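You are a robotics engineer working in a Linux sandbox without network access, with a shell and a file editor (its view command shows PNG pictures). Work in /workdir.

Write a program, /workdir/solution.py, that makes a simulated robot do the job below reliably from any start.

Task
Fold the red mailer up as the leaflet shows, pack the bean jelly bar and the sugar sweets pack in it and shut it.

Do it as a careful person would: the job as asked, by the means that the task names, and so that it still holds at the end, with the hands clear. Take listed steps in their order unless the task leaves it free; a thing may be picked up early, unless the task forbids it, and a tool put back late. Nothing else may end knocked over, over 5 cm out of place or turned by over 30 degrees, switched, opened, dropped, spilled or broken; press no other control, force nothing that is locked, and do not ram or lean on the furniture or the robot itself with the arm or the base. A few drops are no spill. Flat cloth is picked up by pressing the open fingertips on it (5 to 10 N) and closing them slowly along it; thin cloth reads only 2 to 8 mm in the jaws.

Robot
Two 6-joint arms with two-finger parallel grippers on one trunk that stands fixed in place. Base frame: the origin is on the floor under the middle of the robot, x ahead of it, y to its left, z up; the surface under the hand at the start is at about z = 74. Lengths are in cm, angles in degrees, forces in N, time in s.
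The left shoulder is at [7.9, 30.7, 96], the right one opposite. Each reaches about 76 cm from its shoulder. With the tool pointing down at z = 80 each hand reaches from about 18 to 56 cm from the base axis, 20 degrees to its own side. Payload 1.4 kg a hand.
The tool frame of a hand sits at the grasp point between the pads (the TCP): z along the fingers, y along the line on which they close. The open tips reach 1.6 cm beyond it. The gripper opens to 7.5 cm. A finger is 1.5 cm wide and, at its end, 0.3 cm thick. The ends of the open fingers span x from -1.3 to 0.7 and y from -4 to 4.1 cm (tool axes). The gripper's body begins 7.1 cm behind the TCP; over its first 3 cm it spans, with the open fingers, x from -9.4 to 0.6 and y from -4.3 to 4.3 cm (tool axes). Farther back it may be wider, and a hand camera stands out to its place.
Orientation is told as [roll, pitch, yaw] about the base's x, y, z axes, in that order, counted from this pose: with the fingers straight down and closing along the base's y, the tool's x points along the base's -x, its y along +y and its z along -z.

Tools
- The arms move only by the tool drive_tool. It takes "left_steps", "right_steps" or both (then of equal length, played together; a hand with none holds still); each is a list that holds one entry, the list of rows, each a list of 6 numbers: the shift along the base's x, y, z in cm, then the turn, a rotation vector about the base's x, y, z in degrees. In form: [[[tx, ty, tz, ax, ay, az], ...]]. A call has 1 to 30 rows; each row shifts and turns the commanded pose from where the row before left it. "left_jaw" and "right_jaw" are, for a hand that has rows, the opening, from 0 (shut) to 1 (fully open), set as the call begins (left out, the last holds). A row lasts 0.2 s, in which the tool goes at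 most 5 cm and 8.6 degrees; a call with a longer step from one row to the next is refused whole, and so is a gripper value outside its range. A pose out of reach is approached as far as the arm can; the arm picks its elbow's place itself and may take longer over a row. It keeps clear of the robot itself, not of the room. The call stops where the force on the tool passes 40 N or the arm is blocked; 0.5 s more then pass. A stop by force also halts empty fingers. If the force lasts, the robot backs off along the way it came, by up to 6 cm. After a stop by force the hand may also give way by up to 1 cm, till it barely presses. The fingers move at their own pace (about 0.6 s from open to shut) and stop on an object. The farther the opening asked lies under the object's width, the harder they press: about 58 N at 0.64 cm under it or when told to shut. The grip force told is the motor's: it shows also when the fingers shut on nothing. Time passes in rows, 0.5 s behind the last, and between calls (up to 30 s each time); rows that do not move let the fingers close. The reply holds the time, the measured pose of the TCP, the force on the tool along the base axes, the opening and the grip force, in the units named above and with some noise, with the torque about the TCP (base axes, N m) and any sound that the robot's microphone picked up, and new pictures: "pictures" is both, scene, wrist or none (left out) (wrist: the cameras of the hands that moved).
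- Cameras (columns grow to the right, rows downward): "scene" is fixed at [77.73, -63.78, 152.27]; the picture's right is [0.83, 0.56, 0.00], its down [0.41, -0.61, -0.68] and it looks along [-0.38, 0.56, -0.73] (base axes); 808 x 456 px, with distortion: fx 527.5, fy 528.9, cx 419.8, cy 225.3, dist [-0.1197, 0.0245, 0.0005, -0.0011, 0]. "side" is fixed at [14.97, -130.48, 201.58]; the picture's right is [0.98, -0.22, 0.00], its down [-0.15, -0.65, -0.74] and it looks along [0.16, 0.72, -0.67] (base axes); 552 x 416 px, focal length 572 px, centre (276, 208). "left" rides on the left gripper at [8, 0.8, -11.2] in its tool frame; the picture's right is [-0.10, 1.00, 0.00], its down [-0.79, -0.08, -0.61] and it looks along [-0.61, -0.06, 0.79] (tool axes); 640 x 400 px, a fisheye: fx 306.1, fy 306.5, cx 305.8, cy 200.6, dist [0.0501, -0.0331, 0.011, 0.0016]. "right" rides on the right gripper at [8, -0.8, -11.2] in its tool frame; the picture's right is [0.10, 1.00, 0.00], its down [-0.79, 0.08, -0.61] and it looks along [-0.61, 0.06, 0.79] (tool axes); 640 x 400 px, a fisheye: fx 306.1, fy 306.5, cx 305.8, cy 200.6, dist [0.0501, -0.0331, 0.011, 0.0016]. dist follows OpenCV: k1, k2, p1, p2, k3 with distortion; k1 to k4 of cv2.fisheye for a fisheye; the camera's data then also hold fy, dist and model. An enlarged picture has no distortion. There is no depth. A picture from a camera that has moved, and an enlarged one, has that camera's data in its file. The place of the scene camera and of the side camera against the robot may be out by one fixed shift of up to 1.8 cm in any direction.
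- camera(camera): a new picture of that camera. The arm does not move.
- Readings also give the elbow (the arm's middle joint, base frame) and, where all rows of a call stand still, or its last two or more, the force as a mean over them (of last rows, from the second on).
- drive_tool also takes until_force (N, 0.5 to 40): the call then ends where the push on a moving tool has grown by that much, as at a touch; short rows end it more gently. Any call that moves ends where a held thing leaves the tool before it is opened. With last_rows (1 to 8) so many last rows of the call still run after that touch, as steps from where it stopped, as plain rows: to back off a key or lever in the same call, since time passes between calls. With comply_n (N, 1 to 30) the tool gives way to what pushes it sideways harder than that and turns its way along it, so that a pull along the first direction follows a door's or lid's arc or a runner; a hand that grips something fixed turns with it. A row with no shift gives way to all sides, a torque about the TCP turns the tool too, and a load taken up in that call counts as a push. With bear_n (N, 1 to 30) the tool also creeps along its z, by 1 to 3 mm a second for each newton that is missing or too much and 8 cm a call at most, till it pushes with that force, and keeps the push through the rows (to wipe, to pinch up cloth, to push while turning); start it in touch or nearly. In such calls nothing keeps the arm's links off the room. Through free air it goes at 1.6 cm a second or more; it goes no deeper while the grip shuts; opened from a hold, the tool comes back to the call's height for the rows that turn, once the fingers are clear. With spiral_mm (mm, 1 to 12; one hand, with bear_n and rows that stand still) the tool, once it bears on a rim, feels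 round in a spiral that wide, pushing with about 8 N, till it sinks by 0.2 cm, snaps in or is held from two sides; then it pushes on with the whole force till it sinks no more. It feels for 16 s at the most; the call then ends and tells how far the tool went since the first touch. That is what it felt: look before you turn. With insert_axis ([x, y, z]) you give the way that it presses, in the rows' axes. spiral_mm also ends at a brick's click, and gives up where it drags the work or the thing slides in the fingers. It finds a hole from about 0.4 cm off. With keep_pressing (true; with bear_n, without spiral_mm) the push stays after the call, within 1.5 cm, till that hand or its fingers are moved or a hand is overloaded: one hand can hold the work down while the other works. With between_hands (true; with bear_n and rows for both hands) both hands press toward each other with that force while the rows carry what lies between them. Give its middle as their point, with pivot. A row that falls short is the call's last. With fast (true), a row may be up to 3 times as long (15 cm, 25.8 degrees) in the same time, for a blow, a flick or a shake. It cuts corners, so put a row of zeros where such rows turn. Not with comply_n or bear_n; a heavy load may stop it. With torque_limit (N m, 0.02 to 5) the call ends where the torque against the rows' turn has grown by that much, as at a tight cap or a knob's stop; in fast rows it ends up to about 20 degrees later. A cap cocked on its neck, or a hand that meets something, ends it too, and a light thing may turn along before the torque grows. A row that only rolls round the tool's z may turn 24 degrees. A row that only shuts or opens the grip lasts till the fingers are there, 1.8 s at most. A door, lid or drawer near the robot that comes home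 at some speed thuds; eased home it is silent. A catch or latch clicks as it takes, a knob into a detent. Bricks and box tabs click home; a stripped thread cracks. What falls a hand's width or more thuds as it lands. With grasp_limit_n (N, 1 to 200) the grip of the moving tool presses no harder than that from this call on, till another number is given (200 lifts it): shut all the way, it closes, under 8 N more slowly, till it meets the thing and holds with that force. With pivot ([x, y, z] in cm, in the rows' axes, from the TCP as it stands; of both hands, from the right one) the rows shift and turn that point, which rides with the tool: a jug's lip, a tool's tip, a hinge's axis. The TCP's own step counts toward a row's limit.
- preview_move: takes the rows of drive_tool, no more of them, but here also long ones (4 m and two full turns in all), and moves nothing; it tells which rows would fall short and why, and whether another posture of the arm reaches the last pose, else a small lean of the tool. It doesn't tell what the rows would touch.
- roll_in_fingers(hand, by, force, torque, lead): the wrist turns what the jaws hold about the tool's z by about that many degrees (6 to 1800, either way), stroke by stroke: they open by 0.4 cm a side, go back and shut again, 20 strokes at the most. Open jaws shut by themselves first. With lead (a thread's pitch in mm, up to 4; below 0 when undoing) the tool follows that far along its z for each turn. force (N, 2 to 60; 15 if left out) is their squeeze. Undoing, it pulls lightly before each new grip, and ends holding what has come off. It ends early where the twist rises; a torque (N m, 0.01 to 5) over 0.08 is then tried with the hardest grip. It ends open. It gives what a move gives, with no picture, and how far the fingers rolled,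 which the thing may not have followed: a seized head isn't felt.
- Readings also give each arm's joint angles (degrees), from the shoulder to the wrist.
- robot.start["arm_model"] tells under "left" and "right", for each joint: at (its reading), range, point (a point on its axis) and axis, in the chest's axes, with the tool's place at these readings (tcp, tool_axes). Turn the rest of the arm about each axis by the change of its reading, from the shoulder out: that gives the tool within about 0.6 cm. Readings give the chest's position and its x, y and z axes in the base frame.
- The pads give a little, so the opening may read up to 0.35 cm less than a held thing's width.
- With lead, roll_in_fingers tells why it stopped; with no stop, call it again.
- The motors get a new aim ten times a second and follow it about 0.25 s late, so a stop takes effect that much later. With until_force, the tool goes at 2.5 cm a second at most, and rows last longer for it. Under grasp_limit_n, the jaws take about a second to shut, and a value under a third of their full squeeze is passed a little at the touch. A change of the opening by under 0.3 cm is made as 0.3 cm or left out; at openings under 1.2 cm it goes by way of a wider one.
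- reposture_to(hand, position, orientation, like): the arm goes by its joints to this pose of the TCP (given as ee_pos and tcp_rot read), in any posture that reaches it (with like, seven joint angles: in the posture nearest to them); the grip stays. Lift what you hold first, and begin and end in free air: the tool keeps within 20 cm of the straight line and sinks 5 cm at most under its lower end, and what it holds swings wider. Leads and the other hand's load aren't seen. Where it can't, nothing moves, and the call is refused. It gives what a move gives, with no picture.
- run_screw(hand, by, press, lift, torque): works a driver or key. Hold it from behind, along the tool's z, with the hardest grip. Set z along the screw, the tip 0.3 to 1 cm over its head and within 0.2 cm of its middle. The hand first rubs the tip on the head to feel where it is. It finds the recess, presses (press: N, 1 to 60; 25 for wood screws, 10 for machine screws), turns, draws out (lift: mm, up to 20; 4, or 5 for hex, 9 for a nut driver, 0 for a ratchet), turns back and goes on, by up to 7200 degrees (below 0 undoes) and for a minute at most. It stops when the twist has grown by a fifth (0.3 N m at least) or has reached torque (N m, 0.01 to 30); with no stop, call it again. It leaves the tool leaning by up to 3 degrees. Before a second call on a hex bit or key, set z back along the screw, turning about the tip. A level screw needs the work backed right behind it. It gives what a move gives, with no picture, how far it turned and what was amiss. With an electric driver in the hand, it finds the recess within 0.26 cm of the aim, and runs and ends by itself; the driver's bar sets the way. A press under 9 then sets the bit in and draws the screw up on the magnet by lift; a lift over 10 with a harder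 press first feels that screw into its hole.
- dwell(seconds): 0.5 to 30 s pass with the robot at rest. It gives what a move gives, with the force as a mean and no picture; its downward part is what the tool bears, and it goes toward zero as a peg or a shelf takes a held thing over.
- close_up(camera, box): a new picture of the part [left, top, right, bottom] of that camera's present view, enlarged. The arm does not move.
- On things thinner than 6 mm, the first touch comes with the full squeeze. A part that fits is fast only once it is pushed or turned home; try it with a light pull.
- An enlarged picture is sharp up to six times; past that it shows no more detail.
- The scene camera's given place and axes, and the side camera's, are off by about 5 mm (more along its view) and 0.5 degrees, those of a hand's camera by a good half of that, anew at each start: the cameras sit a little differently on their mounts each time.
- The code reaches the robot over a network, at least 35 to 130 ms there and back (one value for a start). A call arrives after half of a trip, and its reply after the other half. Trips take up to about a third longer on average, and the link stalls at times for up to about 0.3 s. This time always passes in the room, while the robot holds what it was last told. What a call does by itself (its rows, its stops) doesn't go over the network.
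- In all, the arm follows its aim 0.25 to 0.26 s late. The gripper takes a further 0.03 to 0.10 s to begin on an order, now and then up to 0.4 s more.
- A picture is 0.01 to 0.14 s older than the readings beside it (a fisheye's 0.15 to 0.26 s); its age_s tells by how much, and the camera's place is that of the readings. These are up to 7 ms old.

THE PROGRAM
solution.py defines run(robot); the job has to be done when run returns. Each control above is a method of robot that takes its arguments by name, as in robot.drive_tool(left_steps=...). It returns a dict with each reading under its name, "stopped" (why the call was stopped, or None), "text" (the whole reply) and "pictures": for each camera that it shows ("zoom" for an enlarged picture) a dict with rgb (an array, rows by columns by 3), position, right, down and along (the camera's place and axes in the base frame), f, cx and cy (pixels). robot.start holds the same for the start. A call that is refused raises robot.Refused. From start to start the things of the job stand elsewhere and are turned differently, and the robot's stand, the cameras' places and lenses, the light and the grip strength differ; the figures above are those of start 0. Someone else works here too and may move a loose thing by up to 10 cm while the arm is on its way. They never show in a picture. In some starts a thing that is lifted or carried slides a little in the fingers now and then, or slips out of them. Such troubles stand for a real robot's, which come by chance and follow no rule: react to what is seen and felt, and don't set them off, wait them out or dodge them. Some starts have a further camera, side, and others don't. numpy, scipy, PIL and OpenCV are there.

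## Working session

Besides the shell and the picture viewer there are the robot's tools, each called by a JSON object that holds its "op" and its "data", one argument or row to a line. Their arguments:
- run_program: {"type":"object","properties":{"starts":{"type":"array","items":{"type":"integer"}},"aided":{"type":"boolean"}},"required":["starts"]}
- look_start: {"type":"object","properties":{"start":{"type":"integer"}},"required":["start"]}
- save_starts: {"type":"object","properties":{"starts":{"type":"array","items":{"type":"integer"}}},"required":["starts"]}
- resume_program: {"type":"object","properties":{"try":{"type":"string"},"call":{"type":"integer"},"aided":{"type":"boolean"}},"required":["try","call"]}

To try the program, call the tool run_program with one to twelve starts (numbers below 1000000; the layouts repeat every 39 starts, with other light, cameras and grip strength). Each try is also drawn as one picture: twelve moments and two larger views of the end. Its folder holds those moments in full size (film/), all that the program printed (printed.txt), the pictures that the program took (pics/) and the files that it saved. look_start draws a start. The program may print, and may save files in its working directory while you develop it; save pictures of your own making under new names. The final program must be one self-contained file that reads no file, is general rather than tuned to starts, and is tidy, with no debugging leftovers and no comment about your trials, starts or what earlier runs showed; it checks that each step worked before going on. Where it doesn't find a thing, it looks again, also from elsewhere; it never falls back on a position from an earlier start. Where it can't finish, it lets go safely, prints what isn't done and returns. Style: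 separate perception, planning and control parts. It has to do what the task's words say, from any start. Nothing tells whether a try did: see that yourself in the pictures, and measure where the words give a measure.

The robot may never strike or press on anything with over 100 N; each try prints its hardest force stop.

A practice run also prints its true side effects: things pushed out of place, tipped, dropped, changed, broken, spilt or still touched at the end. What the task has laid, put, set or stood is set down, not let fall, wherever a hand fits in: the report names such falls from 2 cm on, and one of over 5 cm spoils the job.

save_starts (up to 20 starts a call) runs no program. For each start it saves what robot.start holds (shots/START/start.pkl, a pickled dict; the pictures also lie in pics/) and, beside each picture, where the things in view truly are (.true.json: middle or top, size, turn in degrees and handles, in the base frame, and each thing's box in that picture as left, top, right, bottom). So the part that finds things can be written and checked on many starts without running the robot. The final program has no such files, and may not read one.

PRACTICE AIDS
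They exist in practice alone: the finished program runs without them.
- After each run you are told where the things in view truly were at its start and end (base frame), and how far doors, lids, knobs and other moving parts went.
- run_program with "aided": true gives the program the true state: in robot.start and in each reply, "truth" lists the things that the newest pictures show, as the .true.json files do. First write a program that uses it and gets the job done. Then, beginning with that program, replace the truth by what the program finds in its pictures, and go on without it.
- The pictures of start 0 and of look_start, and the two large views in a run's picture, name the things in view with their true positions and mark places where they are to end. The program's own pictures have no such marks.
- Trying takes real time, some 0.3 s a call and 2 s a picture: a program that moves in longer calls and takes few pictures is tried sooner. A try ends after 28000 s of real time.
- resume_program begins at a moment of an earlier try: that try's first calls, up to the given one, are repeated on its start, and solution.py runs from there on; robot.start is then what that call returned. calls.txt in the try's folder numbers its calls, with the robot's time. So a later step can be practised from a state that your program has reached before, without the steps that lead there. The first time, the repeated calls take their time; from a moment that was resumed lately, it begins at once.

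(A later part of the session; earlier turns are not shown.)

```bash
cd /workdir/dev; cat i_job.py
```

```text
# ----------------------------------------------------------------------------
# The job: each step is tried until the pictures show that it has worked
# ----------------------------------------------------------------------------
RAISED = 38.0


class Crew:
    """What the steps share: coming to the work, holding it, leaving it and trying again."""

    def __init__(self, robot):
        self.estimate = Estimate()
        self.hands = Hands(robot, self.estimate)
        self.eyes = Eyes(robot, self.hands, self.estimate)
        self.holder, self.holding, self.way_out = None, None, None

    @property
    def pose(self):
        return self.estimate.pose

    def angle(self, name, side="right"):
        return self.estimate.angles[named(side, name)]

    def expect(self, side, doubt, **angles):
        self.estimate.expect(doubt, **{named(side, name): angle for name, angle in angles.items()})

    def persist(self, what, act, done, tries=3):
        """Act, with the number of the try, until done."""
        for count in range(tries):
            if done():
                return
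            try:
                act(count)
            except Mishap:
                self.back_off()
                self.estimate.loosen(np.r_[1.5, 1.5, 5.0, [12.0 * (name not in self.eyes.locked) for name in NAMES]])
                self.eyes.look(*SIDES)
        if not done():
            raise GiveUp(what)

    def travel(self, side, goal, gap=None):
        boxes = [(item.outline(pose).min(0), item.outline(pose).max(0) + item.size[2] * EZ)
                 for item, pose in self.eyes.places.items()]
        self.hands.travel(side, goal, gap, boxes)

    def park(self, *sides):
        for side in sides:
            if np.linalg.norm(self.hands.miss(side, parked(side))) > 3.0:
                self.travel(side, parked(side))

    def come_to(self, side, gap, plan):
        """Go to the first goal of a plan, look, and follow the plan as it then stands."""
        for _ in range(3):
            self.travel(side, plan()[0], gap)
            self.eyes.look(side)
            if np.linalg.norm(self.hands.miss(side, plan()[0])) < 2.0:
                break
        self.hands.move({side: plan()}, 2.0, hold=1)
        self.hands.settle(side)

    def leave(self, side, gap=None, shift=None):
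        """Let go, draw the hand back (or shift it in the mailer's frame) and park it."""
        here = Goal(self.hands.aim(side))
        self.hands.move({side: here})
        if gap:
            self.hands.open(side, gap)
        clear = here.raised(0.0 if gap else 0.7)
        away = clear.drawn_back(6.0) if shift is None else clear.shifted(Stage(self.pose, side).axes @ shift)
        self.hands.move({side: [clear, away]}, 2.0)
        self.park(side)

    def release(self):
        if self.holder:
            side, self.holder, self.holding = self.holder, None, None
            self.leave(side, **self.way_out)

    def free_hands(self):
        self.park(*(side for side in SIDES if side != self.holder))
        self.release()

    def back_off(self):
        """Get both hands clear, from wherever they were stopped."""
        for side in sorted(SIDES, key=lambda side: side == self.holder):
            if np.linalg.norm(self.hands.miss(side, parked(side))) > 3.0:
                try:
                    self.hands.ease(side)
                    self.leave(side, min(OPENING, self.hands.gap(side) + 2.0) if self.hands.gap(side) > 0.1 else None)
                except Mishap:
                    self.hands.ease(side)
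        self.holder = self.holding = None

    def begin_hold(self, side, how, **way_out):
        """Whether a hand has yet to take up a hold; if so, both hands are freed for it."""
        if self.holding == (side, how):
            return False
        self.free_hands()
        self.holder, self.holding, self.way_out = side, (side, how), way_out
        return True

    def press(self, side, place, force=22.0, **way_out):
        if self.begin_hold(side, place, **way_out):
            self.come_to(side, 0.0, lambda: place(self.pose, side).raised(0.7).from_behind(5.0))
            goal = place(self.pose, side)
            self.hands.move({side: [goal, goal.giving(-force * EZ)]}, 0.8, hold=1)

    def grip_card(self, side, plan):
        self.come_to(side, 5.5, lambda: plan().from_behind(5.0))
        self.hands.grip(side, 58)
        if not 0.08 < self.hands.gap(side) < 0.6:
            raise Mishap("the card is not in the fingers")

    def fold(self, side, push, top, stand_off, stride, seconds=0):
        """Push a flap round to an angle and let it spring back."""
        def goal(angle, load=0.0):
            return push.goal(self.pose, side, self.estimate.angles, angle, load)

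        self.come_to(side, 0.0, lambda: goal(self.angle(push.hinge, side) - 15.0).from_behind(stand_off))
        rest = self.angle(push.hinge, side)
        route = [goal(a, 0.02 + 0.8 * strain(a, rest)) for a in np.linspace(rest, top, 2 + int((top - rest) / stride))]
        self.hands.push(side, route + route[-1:], 3.0)
        self.hands.dwell(seconds)
        end = max(set_after(top), rest + 8.0)
        self.hands.move({side: [goal(a, 0.6 * strain(a, end)) for a in np.linspace(top, end - 20.0, 7)[1:]]}, 1.5, hold=1)
        self.hands.move({side: Goal(self.hands.aim(side)).drawn_back(6.0)}, 2.0, hold=1)
        self.expect(side, 8.0, **{push.hinge: end})
        self.eyes.look(side, **{named(side, push.hinge): rest})


class Job(Crew):
    # -- getting ready
    def survey(self):
        try:
            self.eyes.search((16.0, 28.0), 180.0)
        except Mishap:
            self.park(*SIDES)
            self.eyes.search((20.0, 36.0), 180.0)
        self.tune_arms(slice(0, 6))

    def tune_arms(self, views):
        self.park(*SIDES)
        for side in SIDES:
            for goal in tuning_views(side)[views]:
                self.hands.move({side: goal}, 4.0, by_joints=True, hold=2)
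                self.eyes.tune(side)
            self.park(side)

    def locate(self, item):
        """Find an item near where it was, else anywhere, else from other places."""
        known = self.eyes.places.get(item)
        if known is not None and self.eyes.find(item, (nearer_hand(known), *self.eyes.fixed), known[:2, 3], 12.0) is not None:
            return
        if self.eyes.find(item, (*self.eyes.fixed, *SIDES)) is not None:
            return
        for views in zip(*(lookouts(side) for side in SIDES)):
            for side, goal in zip(SIDES, views):
                self.travel(side, goal, OPENING)
                found = self.eyes.find(item, (side, *self.eyes.fixed))
                self.park(side)
                if found is not None:
                    return
        raise GiveUp("find the " + item.name)

    def handy(self, item):
        pose = self.eyes.places[item]
        return best_grip(self.estimate, nearer_hand(pose), pose, 0.5) is not None

    def take(self, item, most):
        """Grip an item, leaning by no more than so much, and lift it a little; returns the hand and its lean."""
        side, places = nearer_hand(self.eyes.places[item]), self.eyes.places
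        for _ in range(6):
            seen = places[item]
            grip = best_grip(self.estimate, side, seen, most)
            if grip is None:
                route = rake_route(self.estimate, side, item, seen)
                self.travel(side, route[0], OPENING)
            else:
                self.travel(side, item_grip(grip[0], side, grip[1]).drawn_back(5.0), OPENING)
            self.locate(item)
            shift, turn = pose_error(places[item], seen)
            if shift > 1.5 or turn > 10.0:
                continue
            if grip is None:
                self.hands.move({side: rake_route(self.estimate, side, item, places[item])}, 1.5, hold=1)
                self.locate(item)
                continue
            goal = item_grip(places[item] @ inverse(seen) @ grip[0], side, grip[1])
            self.hands.move({side: goal.from_behind(3.5)}, 1.5, hold=1)
            if self.hands.miss(side, goal)[2] < -0.6:
                raise Mishap("a finger stands on the " + item.name)
            self.hands.settle(side)
            self.hands.grip(side, 5, rows=6)
            self.hands.move({side: goal.raised(1.5)})
            self.check_held(side, item)
            return side, grip[1]
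        raise Mishap("the " + item.name + " is not reached")

    def check_held(self, side, item):
        if abs(self.hands.gap(side) - item.size[1]) > 0.5:
            raise Mishap("the " + item.name + " is not in the fingers")

    def set_down(self, side, item, goal, gap):
        self.hands.settle(side)
        self.check_held(side, item)
        self.hands.move({side: goal.giving(-EZ)}, 0.5, hold=1)
        self.hands.open(side, gap)

    def set_aside(self, item):
        try:
            side, lean = self.take(item, 0.8)
            spot = spot_aside(item, side, self.pose)
            goal = item_grip(spot, side, lean)
            self.hands.carry(side, goal.raised(1.5))
            self.set_down(side, item, goal, OPENING)
            self.eyes.places[item] = spot
            self.hands.move({side: goal.drawn_back(6.0)}, 2.0, hold=1)
        except Mishap:
            self.back_off()
        self.locate(item)
        self.park(*SIDES)

    def clear_table(self):
        for item in (BAR, PACK):
            self.locate(item)
        for item in (BAR, PACK):
            self.persist("set the " + item.name + " aside", lambda _: self.set_aside(item),
                         lambda: self.handy(item) and not in_the_way(item, self.eyes.places[item], self.pose), 4)

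    def drag(self, _):
        """One stroke with the fingertips of both hands on the flat blank."""
        def plan():
            stroke = drag_stroke(self.pose)
            return stroke, {side: drag_route(self.estimate, side, *stroke) for side in SIDES}

        for _ in range(3):
            routes = plan()[1]
            self.hands.move({side: routes[side][0].raised(8.0) for side in SIDES}, 4.0, dict.fromkeys(SIDES, 0.0),
                            by_joints=True, hold=1)
            self.eyes.look(*SIDES)
            (centres, turns), routes = plan()
            if all(np.linalg.norm(self.hands.miss(side, routes[side][0].raised(8.0))) < 3.0 for side in SIDES):
                break
        self.hands.move({side: [routes[side][0].raised(z) for z in (6.0, 0.7)] for side in SIDES}, 2.0, hold=1)
        self.hands.settle(*SIDES)
        self.hands.move(routes, 1.2, hold=2)
        ends = {side: Goal(self.hands.pose(side)) for side in SIDES}
        self.hands.move({side: [end.giving(-5.0 * EZ), end, end.raised(8.0)] for side, end in ends.items()}, 2.0, hold=1)
        turn = turns[-1] - turns[0]
        turned = turn_about(centres[0], EZ * (turn - np.clip(0.5 * turn, -5.0, 5.0)))
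        self.estimate.expect_at(frame(None, centres[-1] - centres[0]) @ turned @ self.pose, 1.5, 6.0)
        self.eyes.look(*SIDES)

    def line_up(self):
        if not lined_up(self.pose):
            self.free_hands()
            self.persist("turn the blank", self.drag, lambda: lined_up(self.pose), 16)
            self.tune_arms(slice(1, 5))

    # -- front and back walls
    def front_edge_height(self):
        return apply(self.estimate.frames()["front"], (0.0, -LID_Y, 0.0))[2] - TABLE

    def raise_floor(self, count):
        """With the back wall held down, take the floor up by the front edge and bend it far over."""
        side, hands = "right", self.hands
        if self.front_edge_height() < 2.5:
            self.line_up()
        self.press("left", hold_on_back_wall, shift=(5.0, 5.0, 2.6))
        self.eyes.locked.discard("floor")
        if self.front_edge_height() < 1.1 + 0.3 * count:
            squeeze = min(6.8 + 0.7 * count, 8.5)
            self.come_to(side, OPENING,
                         lambda: [floor_flap(self.pose, side).catch(squeeze, 8.0)[0].raised(z) for z in (9.0, 0.7)])
            flap = floor_flap(self.pose, side)
            hands.move({side: flap.catch(squeeze, 8.0)}, 0.5, hold=1)
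            hands.move({side: flap.lift(squeeze, 8.0, 33.0)}, 0.8, hold=1)
            hands.move({side: [flap.goal(24.0, 8.0, inward=4.0), flap.goal(16.0, 8.0, short=2.5)]}, hold=1)
            self.expect(side, 3.0, floor=4.0)
            self.expect(side, 7.0, front=6.0)
        self.come_to(side, OPENING, lambda: floor_flap(self.pose, side, self.angle("front")).wedge()[:2])
        if self.front_edge_height() < 1.1:
            return
        flap = floor_flap(self.pose, side, self.angle("front") + 8.0)
        hands.move({side: flap.wedge()[2:]}, 0.8, hold=1)
        self.expect(side, 25.0, floor=60.0)
        hands.move({side: [flap.leaned_on(a, min(1.0, a / 20.0)) for a in np.linspace(10.0, 120.0, 12)]}, 1.2, hold=2)
        self.expect(side, 25.0, floor=120.0)
        self.release()
        hands.move({side: [flap.leaned_on(a) for a in (128.0, 136.0, 144.0, 150.0)]}, 1.2, hold=4)
        hands.dwell(90)
        hands.move({side: [flap.leaned_on(a, strain(a, 92.0)) for a in np.arange(140.0, 75.0, -10.0)]}, 1.5, hold=1)
        self.expect(side, 10.0, floor=82.0)
        self.leave(side, shift=(0.0, -2.0, 5.0))
        self.eyes.look(*SIDES, floor=20.0)

    def raise_front(self, _):
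        """Bring the floor down again by the front wall, which raises the back one, and bend the front wall far in."""
        side, hands = "right", self.hands
        self.grip_card(side, lambda: front_grip(self.pose, side, *within_reach(self.angle("floor"), self.angle("front"))))
        route, start = [], self.pose
        if self.angle("floor") > 20.0:
            route, start = lowering_route(self.pose, side, self.angle("floor"), self.angle("front")), LOWERING_POSE
        hands.move({side: route + sliding_route(start, BENDING_POSE, side, 90.0, 1.0)}, 1.3, hold=1)
        self.estimate.expect_at(BENDING_POSE, 1.5, 4.0)
        self.expect(side, 0.1, floor=0.0)
        self.expect(side, 8.0, front=85.0, back=61.0, lid=8.0)
        self.eyes.locked.add("floor")
        hands.move({side: [front_grip(BENDING_POSE, side, -1.0, a, 1.0) for a in (105.0, 120.0, 132.0, 143.0)]},
                   1.2, hold=3)
        hands.dwell(120)
        hands.move({side: [front_grip(BENDING_POSE, side, 0.0, a, strain(a, 85.0)) for a in (125.0, 110.0, 95.0)]}, 1.5)
        self.slide_home(side, BENDING_POSE, 88.0)

    def slide_home(self, side, start, front):
        route = sliding_route(start, TRAY_POSE, side, front, 0.15) + [front_grip(TRAY_POSE, side, 0.0, front)]
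        self.hands.move({side: route}, 1.5, hold=2)
        self.estimate.expect_at(TRAY_POSE, 1.0, 3.0)
        self.leave(side, 3.0)
        self.eyes.look(*SIDES)

    def recentre(self):
        """Take the mailer back to its place by its front wall, if it has wandered."""
        shift, turn = pose_error(self.pose, TRAY_POSE)
        if shift > 3.5 or turn > 8.0:
            self.free_hands()
            side = "left" if self.pose[1, 3] > 4.0 else "right"
< truncated lines 327-380 >
...    for route, step in ((catch[:1], 0.5), (catch[1:], 0.5), (flap.lift(squeeze, 13.0, 22.0), 0.6),
                                (curl[:2], 0.6), (curl[2:], 1.0)):
                hands.move({side: route}, step, hold=1)
            self.expect(side, 7.0, rimR=13.0)
            hands.move({side: under_side(self.pose, side, 26.0, 2.0)}, 1.5, {side: OPENING})
        self.come_to(side, OPENING, lambda: [under_side(self.pose, side, x, z) for x, z in ((26.0, 2.0), (25.3, 0.7))])
        if self.edge_height(side) < 0.95:
            return
        pose = self.pose
        hands.move({side: [under_side(pose, side, 23.5, 0.7), under_side(pose, side, 19.2, 0.7, (-2.0, 0.0, 0.0))]},
                   0.8, hold=1)
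        rim = self.angle("rimR", side)
        up = [raise_side(pose, side, a, rim, 1.0) for a in (10.0, 25.0, 40.0, 55.0, 70.0, 82.0, 92.0, 92.0)]
        hands.move({side: up[:4]}, 0.8)
        hands.push(side, up[4:], 3.0)
        hands.dwell(20)
        down = [raise_side(pose, side, a, rim, load) for a, load in ((75.0, 0.6), (55.0, 0.2), (35.0, 0.0))]
        hands.move({side: down + [down[-1].drawn_back(9.0)]}, 1.5, hold=1)
        self.expect(side, 7.0, outerR=46.0, rimR=rim + 2.0)
        self.eyes.look(side, **{named(side, "outerR"): 0.0})

    def clamp_ears(self, side):
        """Pinch the ends of two ears together and press them on the floor: that keeps both walls upright."""
        if not self.begin_hold(side, hold_at_ears, gap=3.5, shift=(0.0, -4.7, 7.6)):
            return
        self.come_to(side, 3.5, lambda: hold_at_ears(self.pose, side, 0.7).raised(1.2).from_behind(8.0))
        goal = hold_at_ears(self.pose, side, 0.2)
        self.hands.move({side: goal.raised(1.2)}, 0.5, hold=1)
        self.hands.settle(side)
        self.hands.grip(side, 40)
        if not 0.08 < self.hands.gap(side) < 0.8:
            raise Mishap("the ears are not in the fingers")
        self.hands.move({side: goal.raised(0.5).giving(-9.0 * EZ)}, 0.5, hold=2)
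        self.expect(side, 3.0, front=89.0, back=87.0, front_earR=89.0, back_earR=89.0)

    def hold_side_wall(self, side):
        if self.begin_hold(side, straddle, gap=3.0, shift=(0.0, -3.5, 7.0)):
            self.come_to(side, 3.0, lambda: [*straddle(self.pose, side, 8.0).from_behind(3.0),
                                             straddle(self.pose, side, 2.5)])
            self.hands.grip(side, 58)
            self.hands.move({side: straddle(self.pose, side, 2.5, down=20.0)}, 0.6, hold=1)

    def side_folds(self, side):
        return [self.angle(name, side) for name in ("outerR", "rimR", "innerR")]

    def side_stands(self, side):
        outer, rim, inner = self.side_folds(side)
        return outer > 82.0 and rim + inner > 155.0

    def roll_side(self, side):
        """Stand the side up, roll its inner wall over the ears and press it down till its tabs click."""
        hands, other = self.hands, OTHER[side]
        if self.side_stands(other):
            self.hold_side_wall(other)
        else:
            for wall, least in (("front", 81.0), ("back", 79.0)):
                if self.angle(wall) < least:
                    self.hold_floor(other)
                    self.straighten(side, wall)
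            self.clamp_ears(other)

        def routes():
            if self.angle("outerR", side) < RAISED - 3.0:
                raise Mishap("the side has sunk")
            return rolling_routes(self.pose, side, *self.side_folds(side))

        self.come_to(side, OPENING, lambda: routes()[0][0].from_behind(4.0))
        pose, (up, over), clicks = self.pose, routes(), hands.clicks
        self.expect(side, 20.0, outerR=52.0, rimR=55.0, innerR=35.0)
        hands.move({side: up[1:]}, 0.8, hold=1)
        hands.bear(other, 22.0)
        for goal, gap in over:
            hands.move({side: goal}, 0.8 if gap == OPENING else 0.55, {side: gap}, hold=1)
        for z, down in ((3.5, 4.0), (1.5, 2.0), (0.55, 0.0)):
            hands.move({side: straddle(pose, side, z, 3.3, down)}, 0.6, {side: 3.3}, hold=1)
        hands.move({side: straddle(pose, side, 0.55, 2.0)}, 0.3, {side: 0.0}, hold=2, grasp_limit_n=35)
        hands.move({side: straddle(pose, side, 0.55)}, 0.5, hold=1)
        if not 0.55 < hands.gap(side) < 1.5:
            raise Mishap("the wall is not doubled")
        self.seat_tabs(side, clicks)

    def seat_tabs(self, side, clicks):
        hands, pose = self.hands, self.pose
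        for squeeze in (16, 20, 24):
            if hands.clicks == clicks:
                hands.open(side, 1.8)
                hands.move({side: straddle(pose, side, 3.5)}, hold=1)
                hands.grip(side, squeeze)
                hands.move({side: straddle(pose, side, 2.5, down=27.0)}, 0.5, hold=2)
                hands.ease(side)
        hands.open(side, 2.2)
        hands.move({side: [straddle(pose, side, 3.0), straddle(pose, side, 7.8)]}, 1.5)
        if hands.clicks > clicks:
            hands.move({side: straddle(pose, side, 7.4, 1.5)}, jaws={side: 0.0}, hold=4)
            hands.settle(side)
            hands.move({side: straddle(pose, side, 6.55, 1.5, 14.0)}, 0.5, hold=2)
            hands.move({side: straddle(pose, side, 6.55, 1.5)})
        hands.move({side: straddle(pose, side, 8.0).from_behind(6.0)[::-1]}, 1.5, hold=1)
        self.expect(side, 2.5, outerR=89.6, rimR=91.0, innerR=88.0, front_earR=89.6, back_earR=89.6, front=88.0, back=88.0)
        sprung = {"outerR": 52.0, "rimR": 60.0, "innerR": 45.0}
        self.eyes.look(side, **{named(side, name): angle for name, angle in sprung.items()})

    def fold_side(self, side):
        self.persist(f"raise the {side} side", lambda count: self.lift_side(side, count),
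                     lambda: self.angle("outerR", side) > RAISED, 4)
        self.roll_side(side)

    def fold_sides(self):
        for side in ("right", "left"):
            self.persist(f"lock the {side} side", lambda _: self.fold_side(side), lambda: self.side_stands(side), 4)
            self.expect(side, 0.3, outerR=89.6, rimR=91.0, innerR=88.0, front_earR=89.6, back_earR=89.6)
            self.eyes.locked |= {named(side, name + "R") for name in ("outer", "rim", "inner", "front_ear", "back_ear")}
        self.expect("right", 0.5, front=89.3, back=89.3)
        self.eyes.locked |= {"front", "back"}
        self.free_hands()

    # -- packing
    def packed(self, item):
        corners = apply(inverse(self.pose), item.outline(self.eyes.places[item]))
        return bool(np.all(np.abs(corners[:, :2]) < (HALF_WIDTH, HALF_DEPTH + 0.8)))

    def lay_in(self, item):
        self.recentre()
        self.locate(item)
        if self.packed(item):
            return
        if not self.handy(item):
            self.set_aside(item)
        side, lean = self.take(item, 0.5)
        self.hands.carry(side, packing_route(self.pose, side, item, lean)[0])
        self.eyes.look(side)
        self.check_held(side, item)
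        route, bed = packing_route(self.pose, side, item, lean), bed_in_tray(self.pose, item)
        self.hands.move({side: route[:3]}, 2.5)
        self.hands.move({side: route[3]}, 1.2, hold=1)
        self.set_down(side, item, item_grip(bed, side, lean), item.size[1] + 0.7)
        self.hands.move({side: route[2]}, 1.2, hold=1)
        self.eyes.places[item] = flat_pose(*bed[:2, 3], TABLE + CARD, heading(bed[:3, 0]))
        self.eyes.find(item, (side, *self.eyes.fixed), bed[:2, 3], 3.0, TABLE + CARD)
        self.park(side)

    def pack(self):
        for item in (BAR, PACK):
            self.persist("lay the " + item.name + " in", lambda _: self.lay_in(item), lambda: self.packed(item), 4)

    # -- wings and tuck flap
    def hold_tuck(self, side, down):
        if self.begin_hold(side, tuck_grip, gap=3.5):
            self.grip_card(side, lambda: tuck_grip(self.pose, side, self.estimate.angles))
            goal = tuck_grip(self.pose, side, self.estimate.angles).giving(-down * EZ, point=GRASP)
            self.hands.move({side: goal}, 0.6, hold=1)

    def fold_wing(self, side, count):
        self.recentre()
        self.hold_tuck(OTHER[side], 16.0 if side == "right" else 12.0)
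        self.fold(side, WING_PUSH, 166.0, 3.5, 13.0, 10 + 30 * count)

    def bend_tuck(self, _):
        """Turn the mailer by its tuck flap to where both hands reach it well, and bend the flap."""
        side, hands = "right", self.hands
        self.park("left")
        self.hold_tuck(side, 12.0)
        angles, lid = self.estimate.angles, self.angle("lid")
        hands.move({side: [tuck_grip(blend(self.pose, SHUTTING_POSE, s), side, angles, tuck=max(8.0 * s, angles["tuck"]))
                           for s in (0.0, 0.25, 0.5, 0.75, 1.0)]}, 1.2, hold=1)
        self.estimate.expect_at(SHUTTING_POSE, 1.2, 3.0)
        hands.move({side: [tuck_grip(SHUTTING_POSE, side, angles, strain(a, 0.0), tuck=a,
                                     lid=lid + (14.0 - lid) * strain(a, 0.0)) for a in np.linspace(8.0, 66.0, 7)]},
                   1.2, hold=3)
        hands.move({side: [tuck_grip(SHUTTING_POSE, side, angles, strain(a, 35.0), lid=11.0, tuck=a)
                           for a in (55.0, 45.0, 35.0)]}, 1.2, hold=1)
        self.expect(side, 7.0, lid=10.0, tuck=30.0)
        self.release()
        self.eyes.look(*SIDES)

    def bend_lid_flaps(self):
        for side in ("right", "left"):
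            self.persist(f"bend the {side} wing", lambda count: self.fold_wing(side, count),
                         lambda: self.angle("wingR", side) > 80.0)
        self.persist("bend the tuck flap", self.bend_tuck, lambda: self.angle("tuck") > 19.0)

    # -- shutting
    def lower_lid(self, _):
        """Draw the lid down once, so that its wings enter and it stays half shut."""
        side, hands = "right", self.hands

        def goal(lid, more, load):
            return on_tuck_face(self.pose, side, self.estimate.angles, lid, self.angle("tuck") + more, load)

        self.free_hands()
        self.come_to(side, 0.0, lambda: goal(self.angle("lid"), -14.0, 0.0).from_behind(4.0))
        start = self.angle("lid")
        for lid, more, load in ((start + 3.0, 8.0, 0.3), (25.0, 18.0, 0.9), (45.0, 18.0, 1.0), (62.0, 15.0, 1.0),
                                (80.0, 12.0, 1.0)):
            hands.move({side: goal(max(lid, start), more, load)}, hold=2)
        back = [goal(65.0, 8.0, 0.6), goal(50.0, 2.0, 0.1), goal(40.0, -14.0, 0.0)]
        hands.move({side: back + [back[-1].drawn_back(5.0)]}, 1.2)
        self.expect(side, 9.0, lid=42.0)
        self.expect(side, 5.0, tuck=self.angle("tuck"), wingL=92.0, wingR=92.0)
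        self.park(side)
        self.eyes.look(*SIDES)

    def back_up(self, side):
        if self.begin_hold(side, hold_behind, shift=(5.0, 4.0, 6.0)):
            def plan():
                goal, behind = hold_behind(self.pose, side).raised(0.7), self.pose[:3, 1]
                return [goal.shifted(1.5 * behind).drawn_back(7.0), goal.shifted(0.6 * behind)]

            self.come_to(side, 0.0, plan)
            goal = hold_behind(self.pose, side)
            self.hands.move({side: [goal.raised(0.4), goal.giving(-3.0 * EZ), goal.giving(-16.0 * EZ)]}, 0.7, hold=1)

    def crease_tuck(self, _):
        """Bend the tuck flap past square, with the other hand as a stop behind the mailer."""
        side = "right"

        def goal(lower, tuck, load):
            return on_tuck_edge(self.pose, side, self.estimate.angles, self.angle("lid") - lower, tuck, load)

        def near():
            start, out = goal(0.0, self.angle("tuck"), 0.0), -self.pose[:3, 1]
            return [start.shifted(2.0 * out + 3.0 * EZ), start.shifted(1.5 * out)]

        self.back_up("left")
        self.come_to(side, 0.0, near)
        rest = self.angle("tuck")
        self.hands.move({side: goal(0.0, rest, 0.0)}, 0.8)
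        self.hands.steer(side, [goal(lower, a, strain(a, rest)) for lower, a in (
            (2.0, 50.0), (4.0, 65.0), (5.0, 80.0), (5.0, 95.0), (4.0, 106.0), (4.0, 106.0))], 4.0)
        route = [goal(4.0, a, strain(a, 58.0)) for a in (90.0, 75.0, 58.0)]
        self.hands.move({side: route + [route[-1].shifted(EZ - 3.0 * self.pose[:3, 1])]}, 1.2, hold=1)
        self.expect(side, 7.0, lid=self.angle("lid"), tuck=58.0)
        self.eyes.look(side)

    def tuck_in(self, _):
        """Hold the tuck flap in while the lid comes down, so that it enters behind the front wall; press home."""
        side, hands = "right", self.hands

        def pinch(lid, tuck):
            return pinch_tuck(self.pose, side, self.estimate.angles, lid, tuck, strain(tuck, self.angle("tuck")))

        if self.angle("lid") < 66.0:
            self.back_up("left")
            self.come_to(side, PINCH, lambda: pinch(self.angle("lid"), self.angle("tuck") - 14.0).from_behind(3.0))
            lid, tuck = self.angle("lid"), self.angle("tuck")
            hands.steer(side, [pinch(max(a, lid), max(b, tuck)) for a, b in (
                (lid + 3.0, tuck + 3.0), (50.0, 75.0), (55.0, 92.0), (58.0, 107.0), (58.0, 107.0), (64.0, 107.0),
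                (70.0, 104.0))], 4.0)
            upper = apply(inverse(self.estimate.frames(lid=70.0)["lid"]) @ hands.pose(side), TIP - EY * PINCH / 2)
            y = float(np.clip(upper[1], TUCK_Y - 4.2, TUCK_Y - 2.5))
        else:
            y = TUCK_Y - 3.0
            self.come_to(side, PINCH, lambda: on_lid(self.pose, side, self.estimate.angles, self.angle("lid") - 5.0,
                                                     y, 0.0).from_behind(3.0))
        hands.steer(side, [on_lid(self.pose, side, self.estimate.angles, lid, y, down) for lid, down in (
            (74.0, 7.0), (79.0, 7.0), (84.0, 8.0), (90.0, 8.0), (91.0, 11.0))], 4.0)
        self.hands.move({side: hands.ease(side).drawn_back(8.0)})
        self.expect(side, 5.0, lid=90.0, tuck=89.0, wingL=90.0, wingR=90.0)
        self.free_hands()
        self.eyes.look(*SIDES, lid=52.0, tuck=62.0)

    def shut(self):
        self.persist("bring the lid down", self.lower_lid, lambda: self.angle("lid") > 32.0)
        self.persist("crease the tuck flap", self.crease_tuck, lambda: self.angle("tuck") > 47.0)
        self.persist("tuck the lid in", self.tuck_in, lambda: self.angle("lid") > 86.0, 4)


def run(robot):
    job = Job(robot)
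    steps = [("find the mailer", job.survey), ("make room for it", job.clear_table),
             ("fold the front and back walls up", job.fold_walls), ("fold the ears in", job.fold_ears),
             ("fold the side walls", job.fold_sides), ("pack the sweets", job.pack),
             ("bend the wings and the tuck flap", job.bend_lid_flaps), ("shut the lid", job.shut)]
    for number, (_, step) in enumerate(steps):
        try:
            step()
        except (GiveUp, Mishap, robot.Refused) as trouble:
            print(f"Stopped ({trouble}). Not done: " + ", ".join(what for what, _ in steps[number:]) + ".")
            job.back_off()
            return
    print("The mailer is folded, packed and shut.")
```

```bash
cd /workdir/dev; sed -n 322,385p i_job.py
```

```text
        """Take the mailer back to its place by its front wall, if it has wandered."""
        shift, turn = pose_error(self.pose, TRAY_POSE)
        if shift > 3.5 or turn > 8.0:
            self.free_hands()
            side = "left" if self.pose[1, 3] > 4.0 else "right"
            self.grip_card(side, lambda: front_grip(self.pose, side, 0.0, self.angle("front")))
            self.slide_home(side, self.pose, self.angle("front"))

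    def fold_walls(self):
        self.persist("bend the back crease", self.raise_floor, lambda: self.angle("floor") > 62.0, 5)
        self.persist("bend the front crease", self.raise_front,
                     lambda: self.angle("floor") < 5.0 and self.angle("front") > 65.0 and self.angle("back") > 35.0)

    # -- ears
    def hold_floor(self, side):
        self.recentre()
        self.press(side, hold_on_floor)

    def straighten(self, side, wall):
        """Push a wall upright, where it then all but stays."""
        short, top = {"front": (12.0, 91.0), "back": (5.0, 86.0)}[wall]

        def goal(angle, load=0.0):
            return WALL_PUSH[wall].goal(self.pose, side, self.estimate.angles, angle, load)

        self.come_to(side, 0.0, lambda: goal(self.angle(wall) - short).from_behind(5.0))
        route = map(goal, np.linspace(self.angle(wall), top, 4), (0.2, 0.5, 0.7, 0.8))
        self.hands.move({side: list(route)}, 1.2, hold=2)
        self.hands.move({side: goal(70.0).from_behind(5.0)[::-1]}, 1.5)
        self.expect(side, 5.0, **{wall: top - 5.0})

    def fold_ear(self, side, wall):
        self.hold_floor(OTHER[side])
        if wall == "back" and self.angle("back") < 68.0:
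            self.straighten(side, "back")
        self.expect(side, 7.0, **{wall: self.angle(wall) - 5.0})
        self.fold(side, EAR_PUSH[wall], 148.0, 6.0, 18.0)

    def fold_ears(self):
        for side in SIDES:
            for wall in ("front", "back"):
                self.persist(f"fold the {side} {wall} ear in", lambda _: self.fold_ear(side, wall),
                             lambda: self.angle(wall + "_earR", side) > 60.0)

    # -- side walls
    def edge_height(self, side):
        return apply(own_frames(side, self.estimate.angles)["innerR"], (INNER_END, 0.0, 0.0))[2]

    def lift_side(self, side, count):
        """Curl the side flap's edge up, get a finger under it and bend its outer wall up."""
        hands = self.hands
        self.hold_floor(OTHER[side])
        if self.edge_height(side) < 0.95:
            squeeze = 7.0 + 0.7 * count
            self.come_to(side, side_flap(self.pose, side).gap,
                         lambda: [side_flap(self.pose, side).catch(squeeze, 13.0)[0].raised(z) for z in (9.0, 0.7)])
            flap = side_flap(self.pose, side)
            catch, curl = flap.catch(squeeze, 13.0), curling_route(self.pose, side)
            for route, step in ((catch[:1], 0.5), (catch[1:], 0.5), (flap.lift(squeeze, 13.0, 22.0), 0.6),
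                                (curl[:2], 0.6), (curl[2:], 1.0)):
                hands.move({side: route}, step, hold=1)
            self.expect(side, 7.0, rimR=13.0)
            hands.move({side: under_side(self.pose, side, 26.0, 2.0)}, 1.5, {side: OPENING})
        self.come_to(side, OPENING, lambda: [under_side(self.pose, side, x, z) for x, z in ((26.0, 2.0), (25.3, 0.7))])
```

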